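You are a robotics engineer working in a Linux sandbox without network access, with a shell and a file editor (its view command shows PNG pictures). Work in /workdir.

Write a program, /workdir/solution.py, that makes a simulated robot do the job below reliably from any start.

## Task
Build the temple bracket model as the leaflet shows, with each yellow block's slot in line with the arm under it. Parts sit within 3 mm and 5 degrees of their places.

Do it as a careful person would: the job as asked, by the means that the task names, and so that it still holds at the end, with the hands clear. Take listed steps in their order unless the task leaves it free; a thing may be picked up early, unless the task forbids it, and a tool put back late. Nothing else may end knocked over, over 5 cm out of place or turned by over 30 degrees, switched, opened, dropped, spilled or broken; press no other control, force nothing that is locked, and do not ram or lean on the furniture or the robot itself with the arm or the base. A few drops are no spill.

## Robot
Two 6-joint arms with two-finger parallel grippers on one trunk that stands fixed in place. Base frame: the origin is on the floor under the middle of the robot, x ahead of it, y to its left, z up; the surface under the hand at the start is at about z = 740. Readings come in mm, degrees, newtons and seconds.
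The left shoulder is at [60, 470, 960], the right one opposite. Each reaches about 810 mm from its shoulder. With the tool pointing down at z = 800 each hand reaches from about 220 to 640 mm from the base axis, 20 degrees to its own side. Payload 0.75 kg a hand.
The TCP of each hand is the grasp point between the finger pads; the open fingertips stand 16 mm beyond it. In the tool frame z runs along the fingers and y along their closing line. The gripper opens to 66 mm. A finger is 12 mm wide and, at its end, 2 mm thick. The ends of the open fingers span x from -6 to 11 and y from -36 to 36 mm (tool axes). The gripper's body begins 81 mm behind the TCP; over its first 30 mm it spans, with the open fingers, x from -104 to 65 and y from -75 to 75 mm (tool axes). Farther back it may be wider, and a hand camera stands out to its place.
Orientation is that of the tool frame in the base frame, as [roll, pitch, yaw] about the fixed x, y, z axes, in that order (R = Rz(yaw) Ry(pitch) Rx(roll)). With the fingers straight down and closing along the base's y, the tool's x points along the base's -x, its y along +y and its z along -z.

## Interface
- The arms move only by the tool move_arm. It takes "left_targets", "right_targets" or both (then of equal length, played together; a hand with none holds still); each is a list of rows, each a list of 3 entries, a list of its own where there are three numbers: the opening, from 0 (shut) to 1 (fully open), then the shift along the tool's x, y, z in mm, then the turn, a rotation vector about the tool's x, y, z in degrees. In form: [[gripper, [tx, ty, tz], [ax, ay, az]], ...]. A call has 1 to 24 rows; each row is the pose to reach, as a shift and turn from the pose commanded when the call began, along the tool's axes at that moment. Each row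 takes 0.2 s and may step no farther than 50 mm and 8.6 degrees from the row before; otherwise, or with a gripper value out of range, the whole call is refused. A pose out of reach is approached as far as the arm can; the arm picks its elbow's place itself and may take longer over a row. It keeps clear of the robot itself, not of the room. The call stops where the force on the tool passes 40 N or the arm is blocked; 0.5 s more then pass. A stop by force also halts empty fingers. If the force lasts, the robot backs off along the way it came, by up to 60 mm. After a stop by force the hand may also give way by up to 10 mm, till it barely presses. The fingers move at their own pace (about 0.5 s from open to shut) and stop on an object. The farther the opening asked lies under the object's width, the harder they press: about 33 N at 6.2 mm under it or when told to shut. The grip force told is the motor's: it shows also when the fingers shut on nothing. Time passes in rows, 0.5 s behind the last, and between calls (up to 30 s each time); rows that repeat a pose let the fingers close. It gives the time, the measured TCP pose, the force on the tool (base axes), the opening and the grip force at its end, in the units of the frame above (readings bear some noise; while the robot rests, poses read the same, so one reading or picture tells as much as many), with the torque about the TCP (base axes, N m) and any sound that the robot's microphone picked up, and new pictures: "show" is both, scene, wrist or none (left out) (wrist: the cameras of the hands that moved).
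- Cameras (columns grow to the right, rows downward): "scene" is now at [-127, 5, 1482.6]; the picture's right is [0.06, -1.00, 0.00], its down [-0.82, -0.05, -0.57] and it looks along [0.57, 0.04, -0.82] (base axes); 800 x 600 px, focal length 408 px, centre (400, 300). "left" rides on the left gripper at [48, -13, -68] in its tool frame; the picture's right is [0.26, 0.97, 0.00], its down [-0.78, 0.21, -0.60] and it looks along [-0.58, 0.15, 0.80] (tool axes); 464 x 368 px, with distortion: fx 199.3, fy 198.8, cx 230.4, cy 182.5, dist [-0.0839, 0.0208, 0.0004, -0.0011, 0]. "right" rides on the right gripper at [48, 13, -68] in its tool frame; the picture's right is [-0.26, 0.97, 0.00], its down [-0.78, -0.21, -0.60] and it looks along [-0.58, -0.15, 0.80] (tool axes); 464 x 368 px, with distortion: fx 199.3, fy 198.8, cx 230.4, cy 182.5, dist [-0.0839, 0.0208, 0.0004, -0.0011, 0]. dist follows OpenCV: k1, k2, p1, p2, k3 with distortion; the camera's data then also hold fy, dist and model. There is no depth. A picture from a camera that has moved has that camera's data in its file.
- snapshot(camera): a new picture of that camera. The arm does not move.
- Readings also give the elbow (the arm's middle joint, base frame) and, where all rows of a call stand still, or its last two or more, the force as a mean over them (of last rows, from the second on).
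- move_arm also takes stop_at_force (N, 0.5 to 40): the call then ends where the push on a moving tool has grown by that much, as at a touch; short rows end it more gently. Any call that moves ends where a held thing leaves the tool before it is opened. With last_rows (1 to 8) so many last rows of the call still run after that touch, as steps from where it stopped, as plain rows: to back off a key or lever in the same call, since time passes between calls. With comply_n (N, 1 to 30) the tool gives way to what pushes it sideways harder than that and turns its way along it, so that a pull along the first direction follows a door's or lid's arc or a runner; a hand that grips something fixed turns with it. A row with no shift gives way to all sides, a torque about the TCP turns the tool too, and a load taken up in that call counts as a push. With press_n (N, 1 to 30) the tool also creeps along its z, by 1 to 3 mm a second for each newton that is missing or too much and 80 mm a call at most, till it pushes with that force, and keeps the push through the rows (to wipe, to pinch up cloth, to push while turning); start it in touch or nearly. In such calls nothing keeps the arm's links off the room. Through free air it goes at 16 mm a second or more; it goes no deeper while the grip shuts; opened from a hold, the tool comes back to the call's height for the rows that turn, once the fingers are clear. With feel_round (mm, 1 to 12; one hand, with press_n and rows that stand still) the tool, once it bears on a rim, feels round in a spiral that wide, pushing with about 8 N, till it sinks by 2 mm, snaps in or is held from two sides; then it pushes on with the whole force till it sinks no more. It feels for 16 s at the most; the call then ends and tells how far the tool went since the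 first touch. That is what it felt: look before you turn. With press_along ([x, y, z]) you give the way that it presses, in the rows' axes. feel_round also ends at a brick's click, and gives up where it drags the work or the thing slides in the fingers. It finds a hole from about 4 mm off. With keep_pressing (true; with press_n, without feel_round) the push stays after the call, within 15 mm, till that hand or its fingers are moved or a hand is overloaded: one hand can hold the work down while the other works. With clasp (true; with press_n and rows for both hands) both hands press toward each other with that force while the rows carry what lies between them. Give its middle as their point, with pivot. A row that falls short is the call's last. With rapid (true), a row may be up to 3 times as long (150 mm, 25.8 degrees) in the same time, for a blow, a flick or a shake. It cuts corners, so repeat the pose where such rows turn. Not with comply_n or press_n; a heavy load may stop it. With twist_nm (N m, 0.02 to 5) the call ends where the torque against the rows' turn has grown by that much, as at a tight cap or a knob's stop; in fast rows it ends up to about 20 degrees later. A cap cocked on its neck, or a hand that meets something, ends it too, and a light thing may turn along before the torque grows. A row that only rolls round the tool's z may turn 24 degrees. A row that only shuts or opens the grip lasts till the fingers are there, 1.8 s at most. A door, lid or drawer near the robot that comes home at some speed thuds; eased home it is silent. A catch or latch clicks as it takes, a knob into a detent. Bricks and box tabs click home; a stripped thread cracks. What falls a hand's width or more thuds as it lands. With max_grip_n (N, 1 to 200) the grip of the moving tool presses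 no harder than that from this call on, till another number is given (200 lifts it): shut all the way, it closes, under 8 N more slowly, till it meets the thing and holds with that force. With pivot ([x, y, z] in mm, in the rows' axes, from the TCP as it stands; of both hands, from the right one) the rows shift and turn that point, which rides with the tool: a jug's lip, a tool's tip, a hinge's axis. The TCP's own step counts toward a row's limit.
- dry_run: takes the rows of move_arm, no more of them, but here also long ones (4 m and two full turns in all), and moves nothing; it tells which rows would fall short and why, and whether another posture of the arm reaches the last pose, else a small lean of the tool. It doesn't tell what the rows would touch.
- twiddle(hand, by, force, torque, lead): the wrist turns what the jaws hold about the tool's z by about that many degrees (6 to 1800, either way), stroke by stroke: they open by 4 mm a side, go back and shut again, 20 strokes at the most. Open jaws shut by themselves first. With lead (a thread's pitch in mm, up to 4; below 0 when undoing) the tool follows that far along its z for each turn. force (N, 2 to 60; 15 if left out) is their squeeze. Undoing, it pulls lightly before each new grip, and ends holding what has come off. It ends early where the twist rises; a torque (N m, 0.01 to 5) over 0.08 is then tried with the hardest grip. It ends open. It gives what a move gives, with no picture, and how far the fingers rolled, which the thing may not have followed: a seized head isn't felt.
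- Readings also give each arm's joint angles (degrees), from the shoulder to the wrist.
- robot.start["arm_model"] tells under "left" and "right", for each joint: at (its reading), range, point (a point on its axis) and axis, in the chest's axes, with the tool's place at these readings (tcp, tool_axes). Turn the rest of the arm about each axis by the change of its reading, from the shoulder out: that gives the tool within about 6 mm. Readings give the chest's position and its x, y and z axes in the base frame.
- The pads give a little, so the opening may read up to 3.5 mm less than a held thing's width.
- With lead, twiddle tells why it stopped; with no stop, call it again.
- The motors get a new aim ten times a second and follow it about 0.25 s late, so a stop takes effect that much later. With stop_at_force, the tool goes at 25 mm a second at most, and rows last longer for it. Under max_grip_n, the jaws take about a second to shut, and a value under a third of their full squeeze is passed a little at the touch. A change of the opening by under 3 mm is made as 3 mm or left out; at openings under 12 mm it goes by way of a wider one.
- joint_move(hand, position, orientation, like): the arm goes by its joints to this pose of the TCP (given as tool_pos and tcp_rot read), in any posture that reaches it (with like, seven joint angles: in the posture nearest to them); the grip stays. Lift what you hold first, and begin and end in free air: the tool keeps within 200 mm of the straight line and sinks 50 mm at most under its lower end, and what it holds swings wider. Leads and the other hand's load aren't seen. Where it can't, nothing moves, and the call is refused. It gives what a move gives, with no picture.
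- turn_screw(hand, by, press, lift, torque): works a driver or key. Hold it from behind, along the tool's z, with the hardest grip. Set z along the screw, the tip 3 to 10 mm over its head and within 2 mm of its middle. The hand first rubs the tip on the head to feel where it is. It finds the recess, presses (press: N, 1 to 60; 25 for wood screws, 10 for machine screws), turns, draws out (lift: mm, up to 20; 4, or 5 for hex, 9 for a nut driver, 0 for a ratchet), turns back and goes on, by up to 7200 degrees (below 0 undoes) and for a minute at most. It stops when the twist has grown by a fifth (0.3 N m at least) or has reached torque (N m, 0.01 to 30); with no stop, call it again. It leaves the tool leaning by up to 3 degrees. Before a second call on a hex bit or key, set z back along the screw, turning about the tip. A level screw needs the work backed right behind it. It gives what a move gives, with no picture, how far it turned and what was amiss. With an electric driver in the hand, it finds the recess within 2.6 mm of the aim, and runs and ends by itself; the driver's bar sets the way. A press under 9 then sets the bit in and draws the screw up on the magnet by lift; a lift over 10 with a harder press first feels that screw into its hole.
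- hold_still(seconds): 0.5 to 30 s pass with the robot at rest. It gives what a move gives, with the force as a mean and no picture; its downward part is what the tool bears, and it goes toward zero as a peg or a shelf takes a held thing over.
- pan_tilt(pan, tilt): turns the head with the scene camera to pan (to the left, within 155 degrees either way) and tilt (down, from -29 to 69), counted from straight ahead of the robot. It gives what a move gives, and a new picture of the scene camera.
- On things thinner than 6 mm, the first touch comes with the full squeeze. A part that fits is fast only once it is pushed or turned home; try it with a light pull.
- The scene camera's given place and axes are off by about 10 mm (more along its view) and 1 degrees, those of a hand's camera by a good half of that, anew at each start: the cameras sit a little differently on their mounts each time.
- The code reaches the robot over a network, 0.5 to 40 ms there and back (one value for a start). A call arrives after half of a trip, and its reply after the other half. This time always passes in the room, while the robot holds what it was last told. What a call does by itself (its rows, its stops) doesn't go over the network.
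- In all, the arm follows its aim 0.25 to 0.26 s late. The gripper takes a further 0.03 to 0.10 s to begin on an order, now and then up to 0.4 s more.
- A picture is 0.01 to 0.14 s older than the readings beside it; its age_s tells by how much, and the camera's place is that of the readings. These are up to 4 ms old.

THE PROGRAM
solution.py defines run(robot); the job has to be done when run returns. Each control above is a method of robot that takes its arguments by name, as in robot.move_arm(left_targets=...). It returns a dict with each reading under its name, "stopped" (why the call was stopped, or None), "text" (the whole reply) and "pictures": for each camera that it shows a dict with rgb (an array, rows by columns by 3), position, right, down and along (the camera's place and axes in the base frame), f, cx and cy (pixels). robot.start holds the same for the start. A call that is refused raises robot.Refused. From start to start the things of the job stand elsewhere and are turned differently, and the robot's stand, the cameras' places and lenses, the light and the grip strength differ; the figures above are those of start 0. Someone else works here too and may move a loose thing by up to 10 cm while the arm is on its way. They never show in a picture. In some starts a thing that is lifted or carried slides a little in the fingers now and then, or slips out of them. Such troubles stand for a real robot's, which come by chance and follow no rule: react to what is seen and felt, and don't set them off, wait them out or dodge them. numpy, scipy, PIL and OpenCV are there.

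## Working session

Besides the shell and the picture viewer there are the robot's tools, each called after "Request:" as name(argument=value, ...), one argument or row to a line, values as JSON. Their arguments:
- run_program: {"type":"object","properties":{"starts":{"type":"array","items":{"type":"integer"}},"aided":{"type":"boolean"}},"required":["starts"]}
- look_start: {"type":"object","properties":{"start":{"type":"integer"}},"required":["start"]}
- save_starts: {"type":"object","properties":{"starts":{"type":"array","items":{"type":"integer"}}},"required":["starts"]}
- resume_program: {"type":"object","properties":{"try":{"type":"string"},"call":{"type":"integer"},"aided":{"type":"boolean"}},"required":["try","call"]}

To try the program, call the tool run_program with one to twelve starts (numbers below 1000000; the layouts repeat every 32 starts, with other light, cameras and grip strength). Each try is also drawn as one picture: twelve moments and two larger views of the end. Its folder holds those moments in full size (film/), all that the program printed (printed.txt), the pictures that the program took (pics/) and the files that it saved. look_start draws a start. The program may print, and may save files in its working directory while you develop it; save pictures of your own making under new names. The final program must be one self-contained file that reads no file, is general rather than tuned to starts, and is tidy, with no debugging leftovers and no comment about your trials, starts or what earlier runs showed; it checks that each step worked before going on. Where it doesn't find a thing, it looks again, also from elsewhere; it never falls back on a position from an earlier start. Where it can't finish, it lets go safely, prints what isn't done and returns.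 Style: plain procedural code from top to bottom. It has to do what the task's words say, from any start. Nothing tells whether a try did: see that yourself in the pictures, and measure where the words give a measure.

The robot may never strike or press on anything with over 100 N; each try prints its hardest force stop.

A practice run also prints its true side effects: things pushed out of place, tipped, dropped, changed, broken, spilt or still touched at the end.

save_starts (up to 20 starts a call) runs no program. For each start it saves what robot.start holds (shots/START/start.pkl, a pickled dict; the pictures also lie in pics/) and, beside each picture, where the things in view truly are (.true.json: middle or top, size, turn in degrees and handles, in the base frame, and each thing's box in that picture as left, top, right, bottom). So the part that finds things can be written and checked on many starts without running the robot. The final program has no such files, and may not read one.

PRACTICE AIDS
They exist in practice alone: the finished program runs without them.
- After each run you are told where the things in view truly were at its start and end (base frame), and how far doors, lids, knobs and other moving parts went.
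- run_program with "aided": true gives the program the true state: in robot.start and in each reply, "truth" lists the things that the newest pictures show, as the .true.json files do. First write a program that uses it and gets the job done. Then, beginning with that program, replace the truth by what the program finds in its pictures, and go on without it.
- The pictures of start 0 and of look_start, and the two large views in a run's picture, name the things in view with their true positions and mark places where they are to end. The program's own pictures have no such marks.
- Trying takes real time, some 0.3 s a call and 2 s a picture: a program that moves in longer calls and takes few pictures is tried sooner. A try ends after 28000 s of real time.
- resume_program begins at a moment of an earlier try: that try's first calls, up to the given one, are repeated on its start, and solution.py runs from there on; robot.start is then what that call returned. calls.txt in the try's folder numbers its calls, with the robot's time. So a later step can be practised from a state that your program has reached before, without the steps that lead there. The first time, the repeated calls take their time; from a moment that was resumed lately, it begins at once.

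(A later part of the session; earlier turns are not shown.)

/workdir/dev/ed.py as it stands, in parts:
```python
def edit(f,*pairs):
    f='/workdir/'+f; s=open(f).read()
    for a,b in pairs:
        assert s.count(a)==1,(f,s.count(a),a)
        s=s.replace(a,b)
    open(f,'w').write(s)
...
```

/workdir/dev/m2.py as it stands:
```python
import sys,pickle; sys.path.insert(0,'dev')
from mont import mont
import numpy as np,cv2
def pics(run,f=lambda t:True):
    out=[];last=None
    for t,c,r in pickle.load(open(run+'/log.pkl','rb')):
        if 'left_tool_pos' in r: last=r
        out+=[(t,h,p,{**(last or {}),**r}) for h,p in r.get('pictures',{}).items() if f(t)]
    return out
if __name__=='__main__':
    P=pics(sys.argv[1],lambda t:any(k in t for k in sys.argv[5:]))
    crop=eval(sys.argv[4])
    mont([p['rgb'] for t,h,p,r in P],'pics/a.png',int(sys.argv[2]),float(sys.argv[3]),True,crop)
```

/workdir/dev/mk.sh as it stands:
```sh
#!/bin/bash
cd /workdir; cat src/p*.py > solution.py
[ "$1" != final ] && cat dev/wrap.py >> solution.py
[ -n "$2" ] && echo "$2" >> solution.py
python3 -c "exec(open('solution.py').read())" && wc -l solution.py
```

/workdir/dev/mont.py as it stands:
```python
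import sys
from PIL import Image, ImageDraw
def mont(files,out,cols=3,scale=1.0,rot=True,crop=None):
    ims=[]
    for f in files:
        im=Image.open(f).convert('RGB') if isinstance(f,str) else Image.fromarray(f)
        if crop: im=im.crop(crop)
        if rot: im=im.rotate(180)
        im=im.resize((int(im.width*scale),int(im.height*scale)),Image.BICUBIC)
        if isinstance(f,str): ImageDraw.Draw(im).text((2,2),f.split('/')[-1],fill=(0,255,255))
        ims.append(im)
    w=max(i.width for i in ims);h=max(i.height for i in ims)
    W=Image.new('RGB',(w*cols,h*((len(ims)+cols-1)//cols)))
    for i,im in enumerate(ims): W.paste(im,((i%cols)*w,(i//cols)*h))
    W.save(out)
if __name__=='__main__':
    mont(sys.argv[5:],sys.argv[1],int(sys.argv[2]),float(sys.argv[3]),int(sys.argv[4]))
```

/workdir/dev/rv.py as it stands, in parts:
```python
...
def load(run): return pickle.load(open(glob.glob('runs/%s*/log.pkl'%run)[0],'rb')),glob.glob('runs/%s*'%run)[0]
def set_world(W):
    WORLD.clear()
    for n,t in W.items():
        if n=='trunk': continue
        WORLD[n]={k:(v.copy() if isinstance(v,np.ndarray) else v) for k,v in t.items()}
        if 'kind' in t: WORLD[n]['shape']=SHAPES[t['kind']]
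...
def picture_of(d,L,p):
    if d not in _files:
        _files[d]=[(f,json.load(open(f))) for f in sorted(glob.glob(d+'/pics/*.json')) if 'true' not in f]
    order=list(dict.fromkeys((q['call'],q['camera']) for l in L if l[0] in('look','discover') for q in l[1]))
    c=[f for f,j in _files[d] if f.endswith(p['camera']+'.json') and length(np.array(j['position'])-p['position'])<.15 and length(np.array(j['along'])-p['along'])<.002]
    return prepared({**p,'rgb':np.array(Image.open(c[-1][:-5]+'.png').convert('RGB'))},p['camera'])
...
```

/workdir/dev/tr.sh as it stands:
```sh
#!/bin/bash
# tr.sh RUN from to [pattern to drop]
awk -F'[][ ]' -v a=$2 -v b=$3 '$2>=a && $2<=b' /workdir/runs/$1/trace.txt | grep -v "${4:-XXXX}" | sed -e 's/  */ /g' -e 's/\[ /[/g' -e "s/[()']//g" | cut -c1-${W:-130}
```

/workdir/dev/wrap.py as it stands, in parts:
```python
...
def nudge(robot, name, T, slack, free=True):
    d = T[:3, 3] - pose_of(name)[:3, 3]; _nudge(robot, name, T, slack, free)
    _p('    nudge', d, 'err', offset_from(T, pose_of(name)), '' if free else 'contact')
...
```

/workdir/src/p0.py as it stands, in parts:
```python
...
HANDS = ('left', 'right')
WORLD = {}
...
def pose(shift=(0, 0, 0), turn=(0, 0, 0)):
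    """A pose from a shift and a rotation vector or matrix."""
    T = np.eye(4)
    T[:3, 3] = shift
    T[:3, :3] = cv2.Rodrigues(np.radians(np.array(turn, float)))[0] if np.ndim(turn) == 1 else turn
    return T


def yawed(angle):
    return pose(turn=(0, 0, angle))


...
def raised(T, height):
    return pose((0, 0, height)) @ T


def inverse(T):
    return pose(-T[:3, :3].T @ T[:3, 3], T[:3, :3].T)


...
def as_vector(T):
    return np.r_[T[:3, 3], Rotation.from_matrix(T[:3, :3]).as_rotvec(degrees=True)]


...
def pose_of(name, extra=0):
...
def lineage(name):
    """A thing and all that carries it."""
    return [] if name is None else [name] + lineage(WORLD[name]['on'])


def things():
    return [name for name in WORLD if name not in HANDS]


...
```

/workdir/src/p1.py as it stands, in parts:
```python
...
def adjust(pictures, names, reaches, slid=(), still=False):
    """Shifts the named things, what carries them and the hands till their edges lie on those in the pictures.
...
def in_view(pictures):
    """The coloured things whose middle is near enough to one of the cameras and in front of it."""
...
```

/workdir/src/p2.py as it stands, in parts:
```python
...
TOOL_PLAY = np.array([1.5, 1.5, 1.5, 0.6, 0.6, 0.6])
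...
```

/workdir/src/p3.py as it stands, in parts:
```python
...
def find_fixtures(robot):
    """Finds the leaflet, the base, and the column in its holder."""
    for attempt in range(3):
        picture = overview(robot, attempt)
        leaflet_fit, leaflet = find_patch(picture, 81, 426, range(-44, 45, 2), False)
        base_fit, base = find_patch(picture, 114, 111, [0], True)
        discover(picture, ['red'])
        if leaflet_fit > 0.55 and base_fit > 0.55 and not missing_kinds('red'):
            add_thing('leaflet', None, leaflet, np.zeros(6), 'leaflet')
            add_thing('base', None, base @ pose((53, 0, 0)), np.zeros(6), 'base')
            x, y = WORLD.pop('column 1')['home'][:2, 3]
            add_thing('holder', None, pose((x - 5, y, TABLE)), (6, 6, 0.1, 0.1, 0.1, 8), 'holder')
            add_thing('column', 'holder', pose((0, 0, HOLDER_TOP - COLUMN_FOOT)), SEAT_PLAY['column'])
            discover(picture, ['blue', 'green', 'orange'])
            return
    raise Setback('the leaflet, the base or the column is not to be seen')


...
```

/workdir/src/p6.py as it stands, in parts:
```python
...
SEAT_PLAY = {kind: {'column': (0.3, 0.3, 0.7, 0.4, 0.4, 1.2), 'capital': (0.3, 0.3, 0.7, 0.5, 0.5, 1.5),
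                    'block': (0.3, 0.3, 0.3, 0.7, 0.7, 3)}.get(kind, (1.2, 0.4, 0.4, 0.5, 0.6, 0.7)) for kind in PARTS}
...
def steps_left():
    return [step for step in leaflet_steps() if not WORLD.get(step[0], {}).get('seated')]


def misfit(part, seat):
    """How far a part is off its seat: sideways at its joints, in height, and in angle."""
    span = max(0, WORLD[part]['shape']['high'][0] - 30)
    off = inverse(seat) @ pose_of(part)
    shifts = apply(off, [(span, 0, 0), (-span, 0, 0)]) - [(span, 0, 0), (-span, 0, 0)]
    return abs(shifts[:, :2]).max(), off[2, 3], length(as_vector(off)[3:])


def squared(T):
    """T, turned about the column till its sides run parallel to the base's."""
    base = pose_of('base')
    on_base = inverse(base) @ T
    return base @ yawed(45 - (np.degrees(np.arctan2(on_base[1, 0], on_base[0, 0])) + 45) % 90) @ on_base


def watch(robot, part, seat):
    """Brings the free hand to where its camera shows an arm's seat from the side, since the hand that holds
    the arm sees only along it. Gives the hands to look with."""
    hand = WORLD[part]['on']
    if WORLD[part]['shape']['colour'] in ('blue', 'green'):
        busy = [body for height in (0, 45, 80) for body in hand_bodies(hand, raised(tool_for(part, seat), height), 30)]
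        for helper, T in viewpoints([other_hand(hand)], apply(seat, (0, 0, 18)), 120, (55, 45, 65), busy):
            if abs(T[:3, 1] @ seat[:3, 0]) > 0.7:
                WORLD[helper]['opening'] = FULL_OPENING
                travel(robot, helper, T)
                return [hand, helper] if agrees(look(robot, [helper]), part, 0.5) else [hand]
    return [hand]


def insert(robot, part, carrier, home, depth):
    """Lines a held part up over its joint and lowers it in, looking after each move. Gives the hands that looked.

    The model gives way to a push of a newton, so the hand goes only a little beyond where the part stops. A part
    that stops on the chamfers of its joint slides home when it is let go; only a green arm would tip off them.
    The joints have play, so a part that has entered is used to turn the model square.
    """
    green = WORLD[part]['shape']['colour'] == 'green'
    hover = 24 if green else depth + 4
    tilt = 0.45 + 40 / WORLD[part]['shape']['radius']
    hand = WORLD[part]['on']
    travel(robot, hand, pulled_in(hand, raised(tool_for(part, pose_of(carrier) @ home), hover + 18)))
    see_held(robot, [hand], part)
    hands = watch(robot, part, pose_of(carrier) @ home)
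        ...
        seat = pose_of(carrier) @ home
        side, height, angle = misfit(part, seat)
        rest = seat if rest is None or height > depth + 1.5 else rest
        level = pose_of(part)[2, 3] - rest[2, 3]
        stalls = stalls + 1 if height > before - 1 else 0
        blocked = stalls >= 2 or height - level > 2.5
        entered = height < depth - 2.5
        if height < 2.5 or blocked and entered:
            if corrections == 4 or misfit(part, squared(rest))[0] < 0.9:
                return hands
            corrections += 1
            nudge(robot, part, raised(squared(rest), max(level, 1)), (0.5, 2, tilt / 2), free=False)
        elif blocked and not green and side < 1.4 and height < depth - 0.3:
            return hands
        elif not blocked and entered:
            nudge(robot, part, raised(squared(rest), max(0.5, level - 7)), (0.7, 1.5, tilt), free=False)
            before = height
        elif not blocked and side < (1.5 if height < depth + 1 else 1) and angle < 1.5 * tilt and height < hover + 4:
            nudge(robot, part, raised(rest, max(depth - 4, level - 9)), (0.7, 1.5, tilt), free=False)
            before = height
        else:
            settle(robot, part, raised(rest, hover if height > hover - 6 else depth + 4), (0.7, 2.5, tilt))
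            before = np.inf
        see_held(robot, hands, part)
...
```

```bash
cd /workdir && cat dev/rv.py; cat dev/ed.py; cat dev/exp1.py; grep -n "=====" runs/024_start41/trace.txt | tail -7
```

```text
"""replay viewer: rv.py RUN call [call...]  (suffix r: refit with the present code)"""
from h import *
from PIL import Image
def load(run): return pickle.load(open(glob.glob('runs/%s*/log.pkl'%run)[0],'rb')),glob.glob('runs/%s*'%run)[0]
def set_world(W):
    WORLD.clear()
    for n,t in W.items():
        if n=='trunk': continue
        WORLD[n]={k:(v.copy() if isinstance(v,np.ndarray) else v) for k,v in t.items()}
        if 'kind' in t: WORLD[n]['shape']=SHAPES[t['kind']]
_files={}
def picture_of(d,L,p):
    if d not in _files:
        _files[d]=[(f,json.load(open(f))) for f in sorted(glob.glob(d+'/pics/*.json')) if 'true' not in f]
    order=list(dict.fromkeys((q['call'],q['camera']) for l in L if l[0] in('look','discover') for q in l[1]))
    c=[f for f,j in _files[d] if f.endswith(p['camera']+'.json') and length(np.array(j['position'])-p['position'])<.15 and length(np.array(j['along'])-p['along'])<.002]
    return prepared({**p,'rgb':np.array(Image.open(c[-1][:-5]+'.png').convert('RGB'))},p['camera'])
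def entry(L,call,kind='look'):
    return [l for l in L if l[0]==kind and l[1][0]['call']>=call][0]
if __name__=='__main__':
    L,d=load(sys.argv[1]); ims=[]
    for a in sys.argv[2:]:
        l=entry(L,int(a.rstrip('rdbn')),'discover' if 'd' in a else 'look'); P=[picture_of(d,L,p) for p in l[1]]
        if 'r' in a: set_world(l[2]); print(fmt(explain(P,l[4])))
        else: set_world(l[2 if 'b' in a else 3])
        ims+=[overlay(p) if 'n' not in a else cv2.resize(p['rgb'],None,fx=2,fy=2,interpolation=cv2.INTER_CUBIC) for p in P]
    mont(ims,'pics/a.png',2 if len(ims)<5 else 3,1 if len(ims)<3 else .8 if len(ims)<5 else .66)
def edit(f,*pairs):
    f='/workdir/'+f; s=open(f).read()
    for a,b in pairs:
        assert s.count(a)==1,(f,s.count(a),a)
        s=s.replace(a,b)
    open(f,'w').write(s)
def cut(f,a,b=None):
    s=open('/workdir/'+f).read(); i=s.index(a); return s[i:s.index(b,i) if b else None]

def _run(robot):
    WORLD.clear()
    for hand in HANDS:
        enter_hand(hand, robot.start)
    add_thing('table', None, pose((0, 0, TABLE)), np.zeros(6), 'table')
    free_hands(robot); find_fixtures(robot)
    for hand in HANDS: find_bearings(robot, hand)
    find_parts(robot)
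    for p in [n for n in loose_parts() if WORLD[n]['kind'] == 'block']:
        if not cheapest(holds('block', pose_of(p), bodies_besides(p)), 1):
            r = plan_fetch(p)
            if not r: print('none', pose_of(p)[:2, 3]); continue
            m = r[0][1]
            print('fetch', pose_of(p)[:2, 3], '%.1f' % r[0][0], 'tilt %.0f slant %.0f' % (np.degrees(np.arccos(-m[0][2][2, 2])), as_vector(m[0][2] @ inverse(m[0][3]))[5]), m[0][3][:3, 3], joints_for(m[0][1], pose_of(p) @ m[0][2]))
            try:
                q = carry(robot, p, m); print('  ok', pose_of(q)[:2, 3])
            except Setback as e:
                print('  ', e, WORLD[m[0][1]]['width']); free_hands(robot)
    free_hands(robot)
    tests = [(20, 0, 0), (30, 0, 0), (40, 0, 0), (30, -10, 0), (40, -10, 0), (30, -5, 90), (40, -5, 90), (10, -10, 90)]
    used = []
    for slant, along, head in tests:
        opts = []
        for p in [n for n in loose_parts() if WORLD[n]['kind'] == 'block' and n not in used]:
            for hand, sg, turn in itertools.product(HANDS, (1, -1), (0, 180)):
                sq = yawed(turn + head) @ reaching(along, 4.5, 45); g = yawed(sg * slant) @ sq
                c = reach_cost(hand, pose_of(p) @ g)
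                if c < 3: opts.append((c + crowding(hand, pose_of(p) @ g, 40, bodies_besides(p)), p, hand, g, sq))
        if not cheapest(opts, 1): continue
        _, p, hand, g, sq = cheapest(opts, 1)[0]
        T = pose_of(p) @ g @ inverse(sq)
        try:
            q = pick(robot, p, hand, g, sq)
            print(slant, along, head, 'width', WORLD[hand]['width'], 'in hand', as_vector(sq @ WORLD[q]['home']))
            used.append(set_down(robot, q, levelled('block', T)))
        except Setback as e:
            print(slant, along, head, e, WORLD[hand]['width']); free_hands(robot)
    free_hands(robot)
699:[630 895] build_step =========== the near block on the middle green
760:[687 974] build_step =========== the long blue
824:[745 1031] build_step =========== the long green
874:[794 1095] build_step =========== the far block on the long green
959:[872 1194] build_step =========== the right block on the long blue
995:[901 1232] build_step =========== the left block on the long blue
1053:[955 1314] build_step =========== the near block on the long green
```

```bash
cd /workdir && python3 dev/s1.py 024_start41 024_start34 024_start32 024_start45 024_start51 2>&1 | tail -50
```

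```text
024_start41
  lcco map 0.6 -0.7 true 1 -1 after 0 0 rel 0.6 -0.7 | lcca map 0.1 -0.4 true 1 -1 after 0 0 rel -0.2 -0.0 | lsbl map 0.4 -0.2 true 1 -1 after 0 -1 rel -0.1 -0.3
  lsgr map 0.4 -0.5 true 0 -1 after 0 0 rel 0.3 -0.0 | lbbl map 0.1 -0.0 true 1 0 after 1 0 rel 0.3 -0.4 | lbbl map 0.1 0.2 true 0 0 after 0 0 rel 0.1 -0.1
  lbbl map -0.0 1.1 true 0 0 after 0 0 rel -0.1 -0.7 | lbbl map -1.0 -0.3 true 0 0 after 1 0 rel -0.4 -0.3 | lmbl map 1.0 -0.1 true 2 -1 after 1 -1 rel 0.4 -0.5
  lmgr map -0.1 -1.2 true 1 -1 after 0 -2 rel -1.2 -0.4 | lbbl map 0.1 -0.0 true 0 -2 after 0 -2 rel -0.4 -0.3 | rbbl map -0.0 -0.1 true 0 0 after 0 0 rel -0.4 -1.9
  lbbl map -0.1 -0.1 true 1 0 after 1 0 rel -0.2 0.1 | lbbl map 0.5 0.1 true 1 0 after 1 0 rel -1.7 -0.5 | llbl map -1.1 0.2 true 0 0 after 0 1 rel -0.7 0.8
  llgr map -0.2 -0.3 true 1 -1 after 1 -1 rel -0.4 0.1 | lbbl map -0.1 0.1 true 1 0 after 1 0 rel 0.2 -0.0 | rbbl map 0.3 -0.3 true 1 0 after 1 0 rel -0.0 -1.1
  lbbl map 0.2 -0.2 true 1 -1 after 1 -1 rel 0.2 -0.1 | lbbl map 1.5 0.0 true 3 0 after 3 0 rel -1.7 -0.4
024_start34
  rcco map -0.0 -0.2 true 0 0 after 0 0 rel -0.0 -0.2 | rcca map -0.3 0.4 true 0 0 after 0 0 rel -0.4 0.4 | rsbl map 0.5 -0.9 true 0 -1 after 0 -1 rel 0.3 -0.4
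  rsgr map 0.2 0.3 true 1 1 after 1 0 rel 0.4 0.3 | rbbl map 0.2 -0.3 true 1 0 after 1 0 rel 0.8 0.3 | rbbl map 0.2 0.5 true 1 1 after 0 1 rel 0.5 0.4
  rbbl map 0.0 0.6 true 0 1 after 0 1 rel 0.1 -0.3 | rbbl map -0.3 0.4 true 1 0 after 1 0 rel -0.4 -0.3 | rmbl map 0.5 0.1 true 1 1 after 0 0 rel 0.4 0.7
  lmgr map -0.1 -0.7 true 1 0 after 0 0 rel -0.5 -0.0 | rbbl map -0.1 0.4 true 0 0 after 0 0 rel 0.5 0.3 | rbbl map 0.7 -0.7 true 1 1 after 1 1 rel 0.4 0.1
  rbbl map 0.1 0.1 true 1 1 after 1 1 rel 0.1 -0.2 | rbbl map 0.8 0.8 true 2 1 after 2 1 rel -1.2 0.5 | llbl map 0.3 0.0 true 2 1 after 1 1 rel -0.6 -0.4
  rlgr map 2.0 0.7 true 3 1 after 2 0 rel -0.1 -0.3 | rbbl map -0.1 0.0 true 2 0 after 2 0 rel 1.2 -0.2 | rbbl map 0.5 1.0 true 2 2 after 2 2 rel -0.4 -1.1
  rbbl map -0.1 0.1 true 1 1 after 1 0 rel -0.3 -0.3 | rbbl map 1.6 0.4 true 3 0 after 3 0 rel -0.8 0.6
024_start32
  lcco map 0.5 0.2 true 1 0 after 0 0 rel 0.5 0.2 | lcca map -0.6 -0.0 true 0 0 after 0 0 rel -0.8 0.1 | lsbl map 0.4 1.5 true 1 0 after 0 -1 rel -0.0 1.4
  lsgr map -0.9 -0.4 true -1 0 after -1 0 rel -0.6 0.4 | lbbl map -0.2 0.2 true -1 0 after -1 0 rel -0.9 0.4 | lbbl map 0.1 0.2 true 0 0 after 0 0 rel 0.3 0.3
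  lbbl map -0.2 -0.5 true 0 -1 after 0 -1 rel -0.2 -0.0 | lbbl map -0.5 -0.9 true 0 0 after 0 0 rel -0.6 -0.5 | lmbl map -0.2 -0.3 true 0 -1 after 0 -1 rel -0.4 -0.1
  lmgr map 0.4 -1.1 true 1 -1 after 1 -1 rel 0.3 -0.5 | lbbl map -0.4 -0.2 true 0 -1 after 0 -1 rel 0.6 0.8 | rbbl map 0.2 0.1 true 0 1 after 0 1 rel 0.2 -0.0
  lbbl map 0.3 0.1 true 1 2 after 1 1 rel -0.2 0.7 | lbbl map 0.5 -0.2 true 1 1 after 1 1 rel -0.4 0.1 | llbl map 0.6 1.0 true 1 1 after 1 1 rel -0.1 0.1
  llgr map 0.3 0.7 true 1 0 after 1 0 rel 0.0 0.2 | lbbl map 0.9 -0.2 true 1 0 after 1 1 rel -1.2 0.3 | rbbl map 0.3 -1.2 true 1 0 after 1 2 rel -0.1 0.6
  lbbl map 0.1 0.2 true 1 1 after 1 1 rel -0.0 1.4 | lbbl map 0.6 0.3 true 2 1 after 2 1 rel -0.2 0.2
024_start45
  rcco map -0.5 0.3 true 0 0 after 0 0 rel -0.5 0.3 | rcca map -0.5 0.2 true 0 0 after 0 0 rel -0.3 0.5 | rsbl map -0.3 -0.3 true 0 0 after 0 -1 rel -0.4 -0.4
  rsgr map 1.2 0.7 true 1 1 after 1 1 rel 0.6 0.3 | rbbl map 0.0 0.0 true 1 1 after 1 1 rel 0.4 -0.2 | rbbl map 0.5 0.1 true 1 0 after 1 1 rel 0.7 0.5
  rbbl map 0.4 0.1 true 1 1 after 1 0 rel -0.2 -0.4 | rbbl map 0.5 -0.2 true 1 0 after 1 0 rel -0.7 0.5 | rmbl map 0.6 0.5 true 1 1 after 1 1 rel 0.3 0.9
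  rmgr map -0.1 0.4 true 1 0 after 0 0 rel -1.1 0.1 | rbbl map 0.9 0.4 true 0 0 after 0 0 rel -0.7 -0.5 | rbbl map 0.3 0.0 true 0 1 after 0 1 rel -0.7 -0.8
  rbbl map 0.0 -0.8 true 0 0 after 0 0 rel 0.5 0.2 | rbbl map 0.3 0.3 true 1 0 after 1 0 rel -0.7 -0.1 | rlbl map -0.5 -0.4 true 0 -1 after 0 -1 rel -0.6 -0.6
  rlgr map 1.0 1.5 true 2 1 after 1 1 rel -0.1 0.7 | rbbl map 0.1 0.1 true 1 1 after 1 1 rel 0.0 0.1 | rbbl map 0.3 1.0 true 2 2 after 2 2 rel -0.0 0.1
  rbbl map -0.0 0.9 true 1 1 after 1 1 rel 0.0 -0.3 | rbbl map 0.2 1.2 true 1 1 after 2 1 rel -1.0 0.4
024_start51
  lcco map -0.0 0.1 true 1 0 after 0 0 rel -0.0 0.1 | lcca map -0.2 0.5 true 0 1 after 0 1 rel -0.5 0.4 | lsbl map -0.2 0.6 true 0 1 after 0 0 rel -0.2 0.0
  lsgr map 1.0 -0.1 true 1 0 after 1 0 rel 0.7 -0.0 | lbbl map -0.0 0.1 true 1 0 after 1 0 rel 0.7 0.1 | lbbl map 0.2 0.6 true 0 1 after 0 1 rel 0.0 0.4
  lbbl map -0.2 0.3 true 0 0 after 0 0 rel 0.3 0.1 | lbbl map 1.3 -0.2 true 1 0 after 1 0 rel -0.9 -0.6 | lmbl map 0.8 -0.7 true 1 -1 after 1 -1 rel 0.4 -0.7
  lmgr map 1.6 0.0 true 2 0 after 1 1 rel 0.6 0.1 | lbbl map -0.7 -0.0 true 2 1 after 2 1 rel 1.5 -0.0 | rbbl map 0.9 -0.9 true 2 0 after 1 1 rel 0.1 -0.3
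  lbbl map 0.2 -0.4 true 1 -1 after 1 -1 rel -0.6 0.1 | lbbl map 0.5 -0.2 true 2 0 after 1 0 rel 0.3 0.3 | llbl map 0.5 -0.3 true 1 0 after 1 0 rel -0.2 0.1
  llgr map 1.0 -0.9 true 2 -1 after 1 -1 rel 0.7 0.1 | lbbl map 0.3 0.1 true 1 -1 after 1 -1 rel -0.1 -0.9 | rbbl map 0.2 -1.0 true 2 0 after 2 0 rel 0.2 -0.9
  lbbl map 0.7 -0.5 true 2 0 after 1 0 rel -0.0 0.8 | lbbl map -0.3 0.1 true 2 0 after 2 0 rel -0.2 0.9
```

```bash
cd /workdir && dev/tr.sh 024_start41 1053 1200 | tail -50
```

```text
(no output)
```

```bash
cd /workdir && dev/tr.sh 024_start41 955 1200 | tail -52; dev/tr.sh 024_start34 900 2000 | tail -40
```

```text
[979 1357] release 
[982 1360] glide [0. 0. 38.] err [0.3 1.5 1.2 0.3 0. -0.2]
[983 1360] look r, [1.2 -0.9 0.7 0.7 -0.2 0.1] 0.4s sB:8/0.66 right/sB:9/0.71 mB:26/0.51 k1:112/0.99
[983 1360] plan block 1 [349.7 -49.8 0.2] up [0. 0. 1.] left tcp [0.7 0. 21.5] z [0.2 0. -1. ] [] 0.5s
[983 1360] pick 
[983 1360] travel right, [230. -470. 1010.], [8.4 -25.3 121.5 -1.5 82.4 4.6]
[985 1367] travel left, [350.4 -49.8 806. ], [-63.3 63.8 44. 9.4 67. -66.8]
[989 1377] look l, [0.8 -0.5 0.5 0.2 -0. 0.1] 0.3s right/sB:23/0.57 mB:9/0.00 k1:82/0.86
[990 1378] glide [0.2 1.8 -24.8] err [0.1 0.5 0.5 -0.2 -0. 0. ]
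[991 1378] look l, [-0.3 -0.1 0.1 0.1 0.1 -0. ] 0.3s capital:18/0.63 sB:8/0.52 k1:94/1.00
[992 1380] glide [0.2 -0.6 -18.4] err [0.6 -1.5 1. 0.1 -0. -0.1]
[993 1380] nudge [-0.6 1.5 -1. ] err [0.7 -1.7 1. -0. -0. -0.1] 
[994 1381] nudge [-0.7 1.7 -1. ] err [-0.8 1.5 0.8 0.9 0.5 0.1] 
[995 1382] nudge [0.8 -1.5 -0.8] err [0.7 -1.2 2.5 0.3 0.1 -0. ] 
[996 1382] look l, [-0.2 0.1 0.1 0.1 0. 0. ] 0.1s capital:9/0.74
[997 1383] nudge [-0.8 1.4 -3.5] err [0.2 -1.2 -0. -0.2 -0. -0.2] 
[999 1385] glide [0. 0. 35.] err [-0.4 -0.1 -0.8 0.1 0.1 -0.3]
[1000 1385] look l, [0.2 0.1 -0.9 -0.1 0.2 -0. ] 0.3s right/sB:13/0.00 k1:82/1.00
[1000 1385] insert 
[1000 1385] travel left, [418.9 59.5 972.7], [-50.8 42.2 51. 8.1 79.6 -51.8]
[1003 1392] look l, [1.6 -0.1 -1.7 -0.2 0.4 -0.1] 0.3s k1:78/0.97
[1003 1392] watch 
[1003 1392] misfit [-1.2 0.6 32.8 -0.2 -0.4 -0.3] side 1.2
[1004 1393] glide [1.3 -0.6 -22.8] err [-0.2 -0.3 0.4 -0.1 -0. 0.2]
[1005 1393] look l, [0.1 -0.4 -0.5 -0. 0.1 -0.1] 0.3s k1:69/0.95
[1005 1393] misfit [-1.2 -0.8 10.4 -0.1 0. 0.3] side 1.2
[1006 1394] nudge [1.2 0.8 -0.4] err [-0.9 0.6 0.1 0.3 -0.1 0.3] 
[1007 1395] nudge [0.9 -0.6 -0.1] err [-1. 1.1 0.1 0.3 0. 0.3] 
[1008 1396] nudge [1. -1.1 -0.1] err [-0.4 0.4 1.5 0.2 -0.2 0. ] 
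[1009 1396] look l, [-0.1 -0.1 -0.2 -0. 0. -0.1] 0.3s k1:56/0.95
[1009 1396] misfit [-0.4 0.5 11.7 0.2 -0.1 0. ] side 0.5
[1010 1397] nudge [0.3 -0.5 -9. ] err [0.1 -0.5 1.4 0.7 0.2 -0.1] contact
[1011 1397] look l, [-0.4 0.1 0.2 0. 0.2 0.1] 0.3s k1:62/0.95
[1011 1397] misfit [0.6 0. 6. 0.2 2. -0.1] side 0.6
[1012 1398] nudge [-0.4 0.4 -1.9] err [-0.7 0.8 -0. 1. 0.8 0.1] contact
[1013 1398] look l, [-0.4 -0. 0.1 0. 0.1 0. ] 0.3s far/lG:44/0.55 k1:64/0.94
[1013 1398] misfit [0.6 0.3 3.3 0.8 2. 0.4] side 0.6
[1014 1399] nudge [0.3 -0.2 -1.4] err [0.2 -0.2 1.8 0.8 0.8 0.2] contact
[1015 1399] look l, [0.1 0.1 -0.1 -0. -0.1 0. ] 0.3s k1:64/0.97
[1015 1399] misfit [-1.7 -0.4 1.3 1. 0.1 0.4] side 1.7
[1015 1399] misfit [0.1 -0.1 2.5 1. 0.5 0.2] side 0.1
[1015 1399] release 
[1018 1404] glide [0. 0. 38.] err [-0.7 1. -0.7 0. -0. -0.1]
[1018 1404] seated 
[1019 1404] look l, [-0.5 -0.2 0.4 -0.1 -0.3 -0.1] 0.4s near/lG:71/0.95
[1019 1404] misfit [-0.9 -0.5 0.5 -0.5 -0.6 0.3] side 0.9
[1019 1404] free_hands 
[1019 1404] travel left, [230. 470. 1010.], [7.4 -25.7 120.7 -0.3 83.9 7.4]
[1021 1410] find_parts 
[1022 1411] check_model 
[1022 1411] discover scene []
[1022 1411] free_hands 
```

```bash
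cd /workdir && cat > dev/s2.py <<'EOF'
# true and mapped pose of the model's parts at each look: s2.py RUN from to
from rv import *
NAMES={'short blue':'short blue arm','middle blue':'middle blue arm','long blue':'long blue arm','middle green':'middle green arm','long green':'long green arm','short green':'short green arm','capital':'capital block','column':'red column'}
def things_of(l): return l[2] if isinstance(l[2],list) else l[2]['things']
L,d=load(sys.argv[1]); a,b=int(sys.argv[2]),int(sys.argv[3]); tr=[l for l in L if l[0]=='truth']
col=[t['centre'] for l in tr for t in things_of(l) if t['name']=='red column'][-1]; c=np.round(np.array(col[:2])/10)*10
for l in L:
    if l[0]=='look' and a<=l[1][0]['call']<=b:
        set_world(l[3]); call=l[1][0]['call']; out=[]
        t=[t for t in tr if t[1]==call]
        for k in sys.argv[4:] or ['capital','short green','middle green','long blue','long green']:
            n='the '+k
            if n not in WORLD: continue
            T=inverse(pose_of('base'))@pose_of(n); v=as_vector(T)
            x=[x for x in (things_of(t[0]) if t else []) if x['name']==NAMES[k]]
            out.append('%s %4.1f %4.1f p%4.1f|%s'%(k[0]+k.split()[-1][0],v[0],v[1],np.degrees(T[0,2]),'%2d %2d %d'%(*(np.array(x[0]['centre'][:2])-c),x[0]['centre'][2]) if x else '         '))
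        print(call,'  '.join(out))
EOF
python3 dev/s2.py 024_start41 1003 1020; grep -n "=====" runs/024_start34/trace.txt | tail -7; python3 - <<'EOF'
import pickle
L=pickle.load(open('/workdir/runs/024_start41/log.pkl','rb'))
t=[l for l in L if l[0]=='truth'][-1]
print(t[2][:3] if isinstance(t[2],list) else t[2])
EOF
```

```text
1003 cc -0.1  0.0 p-0.1| 0  1 842  sg -0.4  0.0 p-0.0| 0  0 858  mg -0.7  0.0 p 0.0| 1  0 888  lb -0.2 -0.1 p 0.0| 1 -1 918  lg -0.8  0.1 p 0.0| 1  0 918
1005 cc -0.2  0.0 p-0.1| 0  1 842  sg -0.2  0.0 p 0.0| 0  0 858  mg -0.2  0.1 p 0.1| 1  0 888  lb -0.3 -0.0 p 0.0| 1 -1 918  lg -0.1  0.1 p 0.2| 1  0 918
1009 cc -0.1  0.0 p-0.0| 0  1 842  sg -0.2  0.0 p 0.1| 0  0 858  mg -0.3  0.0 p 0.2| 1  0 888  lb -0.2 -0.0 p 0.1| 1 -1 918  lg -0.1  0.1 p 0.2| 1  0 918
1011 cc -0.2 -0.0 p-0.2| 0  1 842  sg  0.2 -0.1 p-0.5| 0  0 859  mg  0.3 -0.2 p-0.8| 1 -1 888  lb -0.3  0.2 p 0.1| 2 -1 918  lg  0.4 -0.4 p-1.3| 2 -1 918
1013 cc -0.2  0.0 p-0.3| 0  1 842  sg -0.2  0.0 p-0.5| 0  0 859  mg -0.3 -0.0 p-0.7| 0  0 889  lb -0.4  0.2 p 0.1| 2 -1 918  lg -0.6  0.0 p-0.9| 1 -1 919
1015 cc  0.1 -0.0 p 0.2| 0  1 842  sg  0.4 -0.0 p 0.4| 1  0 858  mg  0.8 -0.0 p 0.6| 2  0 888  lb  0.5 -0.2 p 0.5| 2 -1 918  lg  1.5  0.0 p 0.7| 3  0 918
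1019 cc  0.0  0.3 p 0.2| 0  1 842  sg  0.4  0.3 p 0.3| 1  0 858  mg  0.9  0.2 p 0.4| 2  0 888  lb  0.7  0.8 p 0.6| 2 -1 918  lg  1.8  0.0 p 0.5| 3  0 918
630:[542 648] build_step =========== the near block on the middle green
676:[579 690] build_step =========== the long blue
718:[618 739] build_step =========== the long green
820:[725 869] build_step =========== the far block on the long green
861:[760 917] build_step =========== the right block on the long blue
910:[799 960] build_step =========== the left block on the long blue
960:[839 1006] build_step =========== the near block on the long green
[{'name': 'red column', 'centre': [520.0, 80.0, 795.0], 'size': [34.0, 36.0, 88.0], 'yaw': 0.0, 'tilt': 0, 'foot_top_z': [751.0, 839.0]}, {'name': 'capital block', 'centre': [520.0, 81.0, 842.0], 'size': [48.0, 48.0, 29.0], 'yaw': 0.0, 'tilt': 0, 'foot_top_z': [828.0, 857.0]}, {'name': 'short blue arm', 'centre': [521.0, 81.0, 858.0], 'size': [104.0, 16.0, 26.0], 'yaw': -90.0, 'tilt': 0, 'foot_top_z': [845.0, 871.0]}]
```

```bash
cd /workdir && cat dev/h.py && dev/mk.sh && cat > dev/s3.py <<'EOF'
# bias of the top arm's estimated offset for different priors
from rv import *
NAMES={'short blue':'short blue arm','middle blue':'middle blue arm','long blue':'long blue arm','middle green':'middle green arm','long green':'long green arm','short green':'short green arm','capital':'capital block','column':'red column'}
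def things_of(l): return l[2] if isinstance(l[2],list) else l[2]['things']
R=[]
for run in sys.argv[1:]:
    L,d=load(run); tr=[l for l in L if l[0]=='truth']
    col=[t['centre'] for l in tr for t in things_of(l) if t['name']=='red column'][-1]; c=np.round(np.array(col[:2])/10)*10
    for i,l in enumerate(L):
        if l[0]=='look' and l[4] and l[4].startswith('the ') and 'long' in l[4] and l[4] in l[2]:
            call=l[1][0]['call']; P=[picture_of(d,L,p) for p in l[1]]
            ref='the long green' if 'the long green' in l[2] else 'the long blue'
            x=[x for t in tr if t[1]==call for x in things_of(t) if x['name']==NAMES[ref[4:]]]
            if not x: continue
            row=list(np.array(x[0]['centre'][:2])-c)
            for k in (1,3):
                set_world(l[3])
                for n in things():
                    if 'base' in lineage(n)[1:]:
                        s=np.array([k,k,1,1,1,1.]); WORLD[n]['doubt']=np.diag(np.square(SEAT_PLAY[WORLD[n]['kind']]*s))
                for h in HANDS: WORLD[h]['doubt']=WORLD[h]['doubt']+np.diag(np.r_[np.zeros(9),(k>1)*TOOL_PLAY**2])
                names=in_view(P); rep=adjust(P,names,(3,3,2,2))[0]
                row+=list((inverse(pose_of('base'))@pose_of(ref))[:2,3])
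            print(run,call,len(P),l[4][4:14],np.array(row),'base',int(rep.get('base',{}).get('expected',0)),int(rep.get('the column',{}).get('expected',0)))
            R.append([len(P)]+row)
R=np.array(R)
for n in (1,2):
    r=R[R[:,0]==n]
    for k in (3,5): print(n,k,'bias',(r[:,k:k+2]-r[:,1:3]).mean(0).round(2).tolist(),'sd',(r[:,k:k+2]-r[:,1:3]).std(0).round(2).tolist())
EOF
python3 dev/s3.py 024_start41 024_start34 024_start32 024_start45 024_start51 024_start38 024_start35 024_start39 2>&1 | tail -55
```

```text
import sys,glob,pickle,json,time
sys.path.insert(0,'/workdir/dev')
import numpy as np, cv2
np.set_printoptions(precision=2,suppress=True,linewidth=200)
for _f in sorted(glob.glob('/workdir/src/p*.py')): exec(compile(open(_f).read(),_f,'exec'),globals())
if 'GRIPS' not in globals(): GRIPS={k:1 for k in SHAPES if SHAPES[k]['colour'] not in (None,'grey','dark')}
from m2 import pics
from mont import mont
def overlay(picture,names=None,scale=2,reach=2):
    names=names or in_view([picture])
    im=cv2.resize(picture['rgb'],None,fx=scale,fy=scale,interpolation=cv2.INTER_CUBIC)
    if not names: return im
    points,along,owner,colour,outline,trust=visible_edges(picture,seen_bodies(picture,names),len(names))
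    if len(points):
        pixels=project(picture,points)
        tangent = project(picture, points + 0.05 * along) - pixels
        across = tangent[:, ::-1] * (-1, 1) / length(tangent)[:, None]
        off,w,fi=find_edges(picture,pixels,across,colour,outline,reach); w=w*fi
        for p,o,ww,ol in zip(pixels,off,w,outline):
            good=abs(o)<.9 and ww>.08
            c=((0,255,255) if ol else (255,255,255)) if good else ((255,0,255) if ol else (120,120,255))
            cv2.circle(im,tuple(((p+.5)*scale*16-8).astype(int).tolist()),10,c,-1,cv2.LINE_AA,4)
    return im
def fmt(rep): return ' '.join('%s:%d/%.2f'%(n,r['expected'],r['share']) for n,r in rep.items())
1891 solution.py
024_start41 744 2 long blue [ 0.    1.   -0.3  -0.04 -0.27  0.16] base 42 0
024_start41 793 2 long green [ 1.   -1.    0.09 -0.54  0.31 -0.44] base 71 0
024_start41 872 1 far block  [1.   0.   0.45 0.07 0.48 0.12] base 0 0
024_start41 901 1 right bloc [ 1.    0.   -0.62 -0.7  -0.87  0.19] base 77 18
024_start41 955 1 left block [ 1.    0.   -0.23  0.01  0.53  0.23] base 38 0
024_start41 1019 1 near block [ 3.    0.    1.41 -0.11  2.43 -0.15] base 47 0
024_start34 617 2 long blue [ 1.    1.    0.39 -0.28  0.4  -0.2 ] base 27 10
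024_start34 724 2 long green [2.   0.   1.15 0.26 1.21 0.41] base 72 11
024_start34 760 1 far block  [ 2.    0.    1.44 -0.07  1.58 -0.16] base 0 0
024_start34 799 1 right bloc [ 2.    2.    0.36 -0.18  0.94 -0.56] base 65 3
024_start34 839 1 left block [ 2.    1.   -0.1  -0.1  -0.07 -0.09] base 0 0
024_start34 875 1 near block [3.   0.   0.78 0.24 0.66 0.29] base 69 1
024_start32 797 2 long blue [1.   1.   0.6  0.9  0.61 0.83] base 11 0
024_start32 854 2 long green [1.   0.   0.15 0.3  0.3  0.55] base 44 2
024_start32 906 1 far block  [ 1.    1.   -0.19  0.11 -0.21  0.29] base 0 0
024_start32 942 1 right bloc [ 1.    2.    0.02  0.17 -0.18  0.9 ] base 77 33
024_start32 997 1 left block [ 1.    2.   -0.16  0.99  0.38  1.81] base 45 0
024_start32 1060 1 near block [2.   1.   0.59 0.88 1.43 1.05] base 37 2
024_start45 557 2 long blue [ 0.   -1.   -0.34 -0.79 -0.23 -0.73] base 2 4
024_start45 639 2 long green [1.   1.   0.78 1.26 0.89 1.47] base 61 1
024_start45 671 1 far block  [1.   1.   0.22 0.13 0.29 0.16] base 0 0
024_start45 699 1 right bloc [ 1.    1.    0.45 -0.12  0.49 -0.29] base 79 2
024_start45 732 1 left block [1.   1.   0.14 0.78 1.31 1.54] base 20 1
024_start45 763 1 near block [2.   1.   1.03 1.35 1.43 1.77] base 22 2
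024_start51 802 2 long blue [ 1.    0.    0.67 -0.4   0.8  -0.6 ] base 46 1
024_start51 848 2 long green [ 1.   -1.    0.72 -0.97  0.73 -0.94] base 75 0
024_start51 906 1 far block  [ 1.   -1.    0.75  0.04  0.8   0.01] base 0 0
024_start51 939 1 right bloc [ 2.    0.   -0.12 -0.22  0.23  0.02] base 63 17
024_start51 1006 1 left block [ 1.    0.   -0.38  0.17 -0.57  0.62] base 72 0
024_start51 1072 1 near block [ 2.    0.    0.06 -0.31  0.26 -0.32] base 70 0
024_start38 778 2 long blue [0.   1.   0.25 1.53 0.38 1.67] base 24 5
024_start38 834 2 long green [1.   0.   0.02 0.44 0.02 0.58] base 28 5
024_start38 913 1 far block  [ 1.    0.    0.88 -0.19  0.92 -0.26] base 0 0
024_start38 950 1 right bloc [1.   1.   0.36 0.1  0.46 0.54] base 64 16
024_start38 1009 1 left block [ 1.    1.   -0.33  0.25 -0.37  0.91] base 36 3
024_start38 1060 1 near block [ 1.    1.   -0.    0.47  0.18  0.63] base 27 3
024_start35 758 2 long blue [ 0.    0.   -0.15 -0.21 -0.17 -0.19] base 29 7
024_start35 828 2 long green [ 0.    0.   -0.57  0.27 -0.63  0.27] base 30 4
024_start35 883 1 far block  [-1.    0.   -0.12 -0.08 -0.15 -0.13] base 0 0
024_start35 930 1 right bloc [-1.    1.   -1.14 -0.21 -1.33  0.16] base 60 27
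024_start35 986 1 left block [-1.    1.   -0.22  0.62 -0.39  1.13] base 28 1
024_start35 1041 1 near block [ 0.    0.   -0.57  0.38 -0.4   0.49] base 24 2
024_start39 630 2 long blue [-1.    0.   -0.88 -0.03 -1.    0.12] base 45 0
024_start39 691 2 long green [ 1.   -1.    0.26 -0.53  0.6  -0.46] base 60 4
024_start39 745 1 far block  [0.   0.   0.6  0.07 0.67 0.06] base 0 0
024_start39 778 1 right bloc [ 0.   -1.    0.06 -0.54 -0.04 -0.33] base 78 0
024_start39 834 1 left block [ 0.   -1.    0.24  0.17 -0.36  0.5 ] base 71 0
024_start39 871 1 near block [ 0.   -1.   -0.43 -0.68 -0.38 -0.89] base 102 3
1 3 bias [-0.84, -0.33] sd [0.81, 0.73]
1 5 bias [-0.68, -0.12] sd [0.77, 0.75]
2 3 bias [-0.45, 0.01] sd [0.35, 0.51]
2 5 bias [-0.38, 0.09] sd [0.33, 0.54]
```

```bash
cd /workdir && cp -r src src_c7 && cat > e_tmp.py <<'EOF'
from dev.ed import *
f='src/p6.py'
edit(f,(cut(f,'def squared(T):','def watch('),'''def trued(seat, home):
    """Where a seat has to be moved for the model to stand square and plumb. Across its arm, a block can only turn
    the model, not shift it."""
    on_base = inverse(pose_of('base')) @ seat
    heading = np.degrees(np.arctan2(on_base[1, 0], on_base[0, 0]))
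    _, across, height = (yawed(-heading) @ on_base)[:3, 3]
    return pose_of('base') @ yawed(90 * round(heading / 90)) @ pose((home[0, 3], across if home[0, 3] else 0, height))


'''),
('''    """Brings the free hand to where its camera shows an arm's seat from the side, since the hand that holds
    the arm sees only along it. Gives the hands to look with."""''',
'''    """Brings the free hand to where its camera shows a seat from the side: for an arm, since the hand that holds
    it sees only along it, and for the last blocks, which leave the model plumb. Gives the hands to look with."""'''),
("if WORLD[part]['shape']['colour'] in ('blue', 'green'):\n        busy","if WORLD[part]['shape']['colour'] in ('blue', 'green') or len(steps_left()) <= 2:\n        busy"),
("is used to turn the model square.","is used to bring the model square and plumb."),
("""            if corrections == 4 or misfit(part, squared(rest))[0] < 0.9:""","""            if corrections == 6 or misfit(part, trued(rest, home))[0] < 0.9:"""),
("nudge(robot, part, raised(squared(rest), max(level, 1))","nudge(robot, part, raised(trued(rest, home), max(level, 1))"),
("nudge(robot, part, raised(squared(rest), max(0.5, level - 7))","nudge(robot, part, raised(trued(rest, home), max(0.5, level - 7))"),
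)
edit('src/p3.py',("leaflet_fit > 0.55 and base_fit > 0.55","leaflet_fit > 0.4 and base_fit > 0.5"))
EOF
python3 e_tmp.py && grep -n "plan\|SETBACK" runs/024_start50/trace.txt | tail -12 | cut -c1-200; cat dev/x1.py; cat dev/map.py | head -30
```

```text
745:[673 918]  plan block 2 [304.8 -41.1   0.7] up [-0.  0.  1.] left tcp [ 0.7  0.  21.5] z [ 0.2  0.  -1. ] [] 0.5s
808:[725 975]  plan block 4 [ 535.7 -210.5   -0.9] up [-0. -0.  1.] right tcp [-2.5  0.  22. ] z [ 0.5  0.  -0.9] [] 0.4s
850:[757 1014]  plan long blue 1 [510.5 303.6  84. ] up [-0.  0.  1.] left tcp [-17.9   0.   22.5] z [ 0.3  0.  -0.9] [] 3.2s
896:[801 1073] SETBACK in build_step no grasp on the long green is free
906:[808 1094] SETBACK in build_step no grasp on the long green is free
913:[809 1100] SETBACK in build_step no grasp on the long green is free
920:[810 1105] SETBACK in build_step no grasp on the long green is free
927:[811 1110] SETBACK in build_step no grasp on the long green is free
934:[812 1115] SETBACK in build_step no grasp on the long green is free
941:[813 1121] SETBACK in build_step no grasp on the long green is free
948:[814 1126] SETBACK in build_step no grasp on the long green is free
955:[815 1132] SETBACK in build_step no grasp on the long green is free
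from rv import *
L,d=load(sys.argv[1])
l=[l for l in L if l[0]=='plan' and l[1]>=int(sys.argv[2])][0]
set_world(l[2]); c,seat=l[3],l[4]; kind=WORLD[c[0]]['kind']
print('seat',as_vector(seat), 'leaflet',as_vector(pose_of('leaflet')),'errors',WORLD['left']['error'][6:9],WORLD['right']['error'][6:9])
for lab,T in [('seat',seat)]+[(n,pose_of(n)) for n in c]:
    r=list(holds(kind,T,bodies_besides(lab))); print(lab,as_vector(T)[[0,1,5]],' '.join('%s%d:%.1f'%(x[1][0],i%(len(r)//2),x[0]) for i,x in enumerate(r) if x[0]<np.inf)[:400])
    r=list(holds(kind,T,bodies_of(['base']))); print('    free',' '.join('%s%d:%.1f'%(x[1][0],i%(len(r)//2),x[0]) for i,x in enumerate(r) if x[0]<np.inf)[:400])
from rv import *
def topview(extra=(),S=1.3):
    im=np.full((int(620*S),int(1100*S),3),235,'u1')
    px=lambda p: (np.c_[(550-p[:,1])*S,(820-p[:,0])*S]*16).astype('i4')
    col=dict(yellow=(220,200,0),orange=(240,120,0),red=(200,0,0),green=(0,150,0),blue=(0,60,220),grey=(120,120,120))
    for shape,T in sorted(bodies_of([n for n in things() if n!='table']),key=lambda b:b[1][2,3]):
        for pc in shape['pieces']: cv2.fillConvexPoly(im,cv2.convexHull(px(apply(T,pc))),col.get(shape['colour'],(190,190,190)),cv2.LINE_AA,4)
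    for shape,T in extra:
        for pc in shape['pieces']: cv2.polylines(im,[cv2.convexHull(px(apply(T,pc)))],True,(0,0,0),1,cv2.LINE_AA,4)
    for x in range(200,801,100): cv2.putText(im,str(x),(2,int((820-x)*S)),0,.4,(0,0,0))
    for y in range(-500,501,100): cv2.putText(im,str(y),(int((550-y)*S)-10,12),0,.4,(0,0,0))
    return im,px
if __name__=='__main__':
    ims=[]
    for run in sys.argv[1:]:
        L,d=load(run); l=[l for l in L if l[0]=='plan'][-1]; set_world(l[2]); im,px=topview()
        for x in range(220,700,12):
            for y in range(-300,300,12):
                T=pose((x,y,TABLE))
                if on_table(SHAPES['block'],T): cv2.circle(im,tuple(px(T[None,:3,3])[0].tolist()),16,(0,0,0) if gap([(SHAPES['capital'],T)],bodies_besides(None),15)>=15 else (255,255,255),-1,cv2.LINE_AA,4)
        ims.append(im)
    mont(ims,'pics/a.png',2,.55,False)
```

```bash
cd /workdir && python3 dev/x1.py 024_start50 801 && python3 dev/map.py 024_start50 && ls runs/024_start50 runs/024_start50/film | head -30
```

```text
seat [478.39  41.49 904.75  -0.27   0.11  -0.29] leaflet [646.5 228.5 740.    0.    0.    0. ] errors [ 8.7  15.97  0.53] [5.87 8.2  0.69]
seat [478.39  41.49  -0.29] l2:2.2 l12:2.4 l25:2.2 l34:3.0 l35:2.3 l40:0.9 l41:0.6 l42:0.5 l45:1.4 l46:2.0 l50:1.0 l51:0.7 l52:0.7 l55:1.2 l56:0.9 l57:1.6 l58:2.7 l64:0.7 l65:0.3 l66:0.4 l67:0.4 l68:0.6 l69:0.7 l71:2.1 l74:0.8 l75:0.5 l76:0.5 l77:0.6 l78:0.7 l79:0.8 l80:1.2 l81:0.7 l82:0.5 l86:0.6 l87:1.0 l88:2.8 l90:1.1 l91:0.8 l92:0.7 l96:0.8 l97:0.7 l98:1.4 l101:1.3 l104:0.7 l105:0.4 l106:0.4 l107:0.5 l108:0.6 l109:0.8 l1
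    free l0:0.8 l1:0.5 l2:0.6 l5:0.6 l6:0.3 l7:0.4 l8:0.5 l9:0.6 l10:1.0 l11:0.7 l12:0.7 l15:0.8 l16:0.5 l17:0.5 l18:0.6 l19:0.7 l20:0.8 l21:0.5 l22:1.1 l24:0.7 l25:0.3 l26:0.3 l27:0.4 l28:0.5 l29:0.6 l30:1.0 l31:0.7 l32:1.4 l34:0.9 l35:0.5 l36:0.4 l37:0.5 l38:0.6 l39:0.7 l40:0.9 l41:0.6 l42:0.5 l45:0.9 l46:0.4 l47:0.4 l48:0.5 l49:0.6 l50:1.0 l51:0.7 l52:0.7 l55:1.1 l56:0.6 l57:0.6 l58:0.7 l59:0.8 l60:0.9 
long green 1 [610.31 293.58  87.68] 
    free l1:0.5 l2:0.3 l3:0.2 l4:0.2 l5:0.2 l6:0.3 l7:0.4 l8:0.7 l11:0.7 l12:0.5 l13:0.4 l14:0.4 l15:0.4 l16:0.4 l17:0.5 l18:0.6 l19:1.4 l21:0.5 l22:0.3 l23:0.2 l24:0.2 l25:0.2 l26:0.3 l27:0.4 l28:0.7 l31:0.7 l32:0.5 l33:0.4 l34:0.4 l35:0.4 l36:0.4 l37:0.5 l38:0.6 l39:1.4 l41:0.6 l42:0.4 l43:0.3 l44:0.3 l45:0.3 l46:0.4 l47:0.4 l48:0.8 l51:0.7 l52:0.5 l53:0.4 l54:0.4 l55:0.4 l56:0.5 l57:0.6 l58:0.7 l59:1.5 
runs/024_start50:
calls.txt
film
film.png
log.pkl
pics
printed.txt
solution.py
trace.txt

runs/024_start50/film:
00_0s.png
01_42s.png
02_94s.png
03_160s.png
04_250s.png
05_403s.png
06_583s.png
07_721s.png
08_892s.png
09_1094s.png
10_1115s.png
11_1132s.png
```

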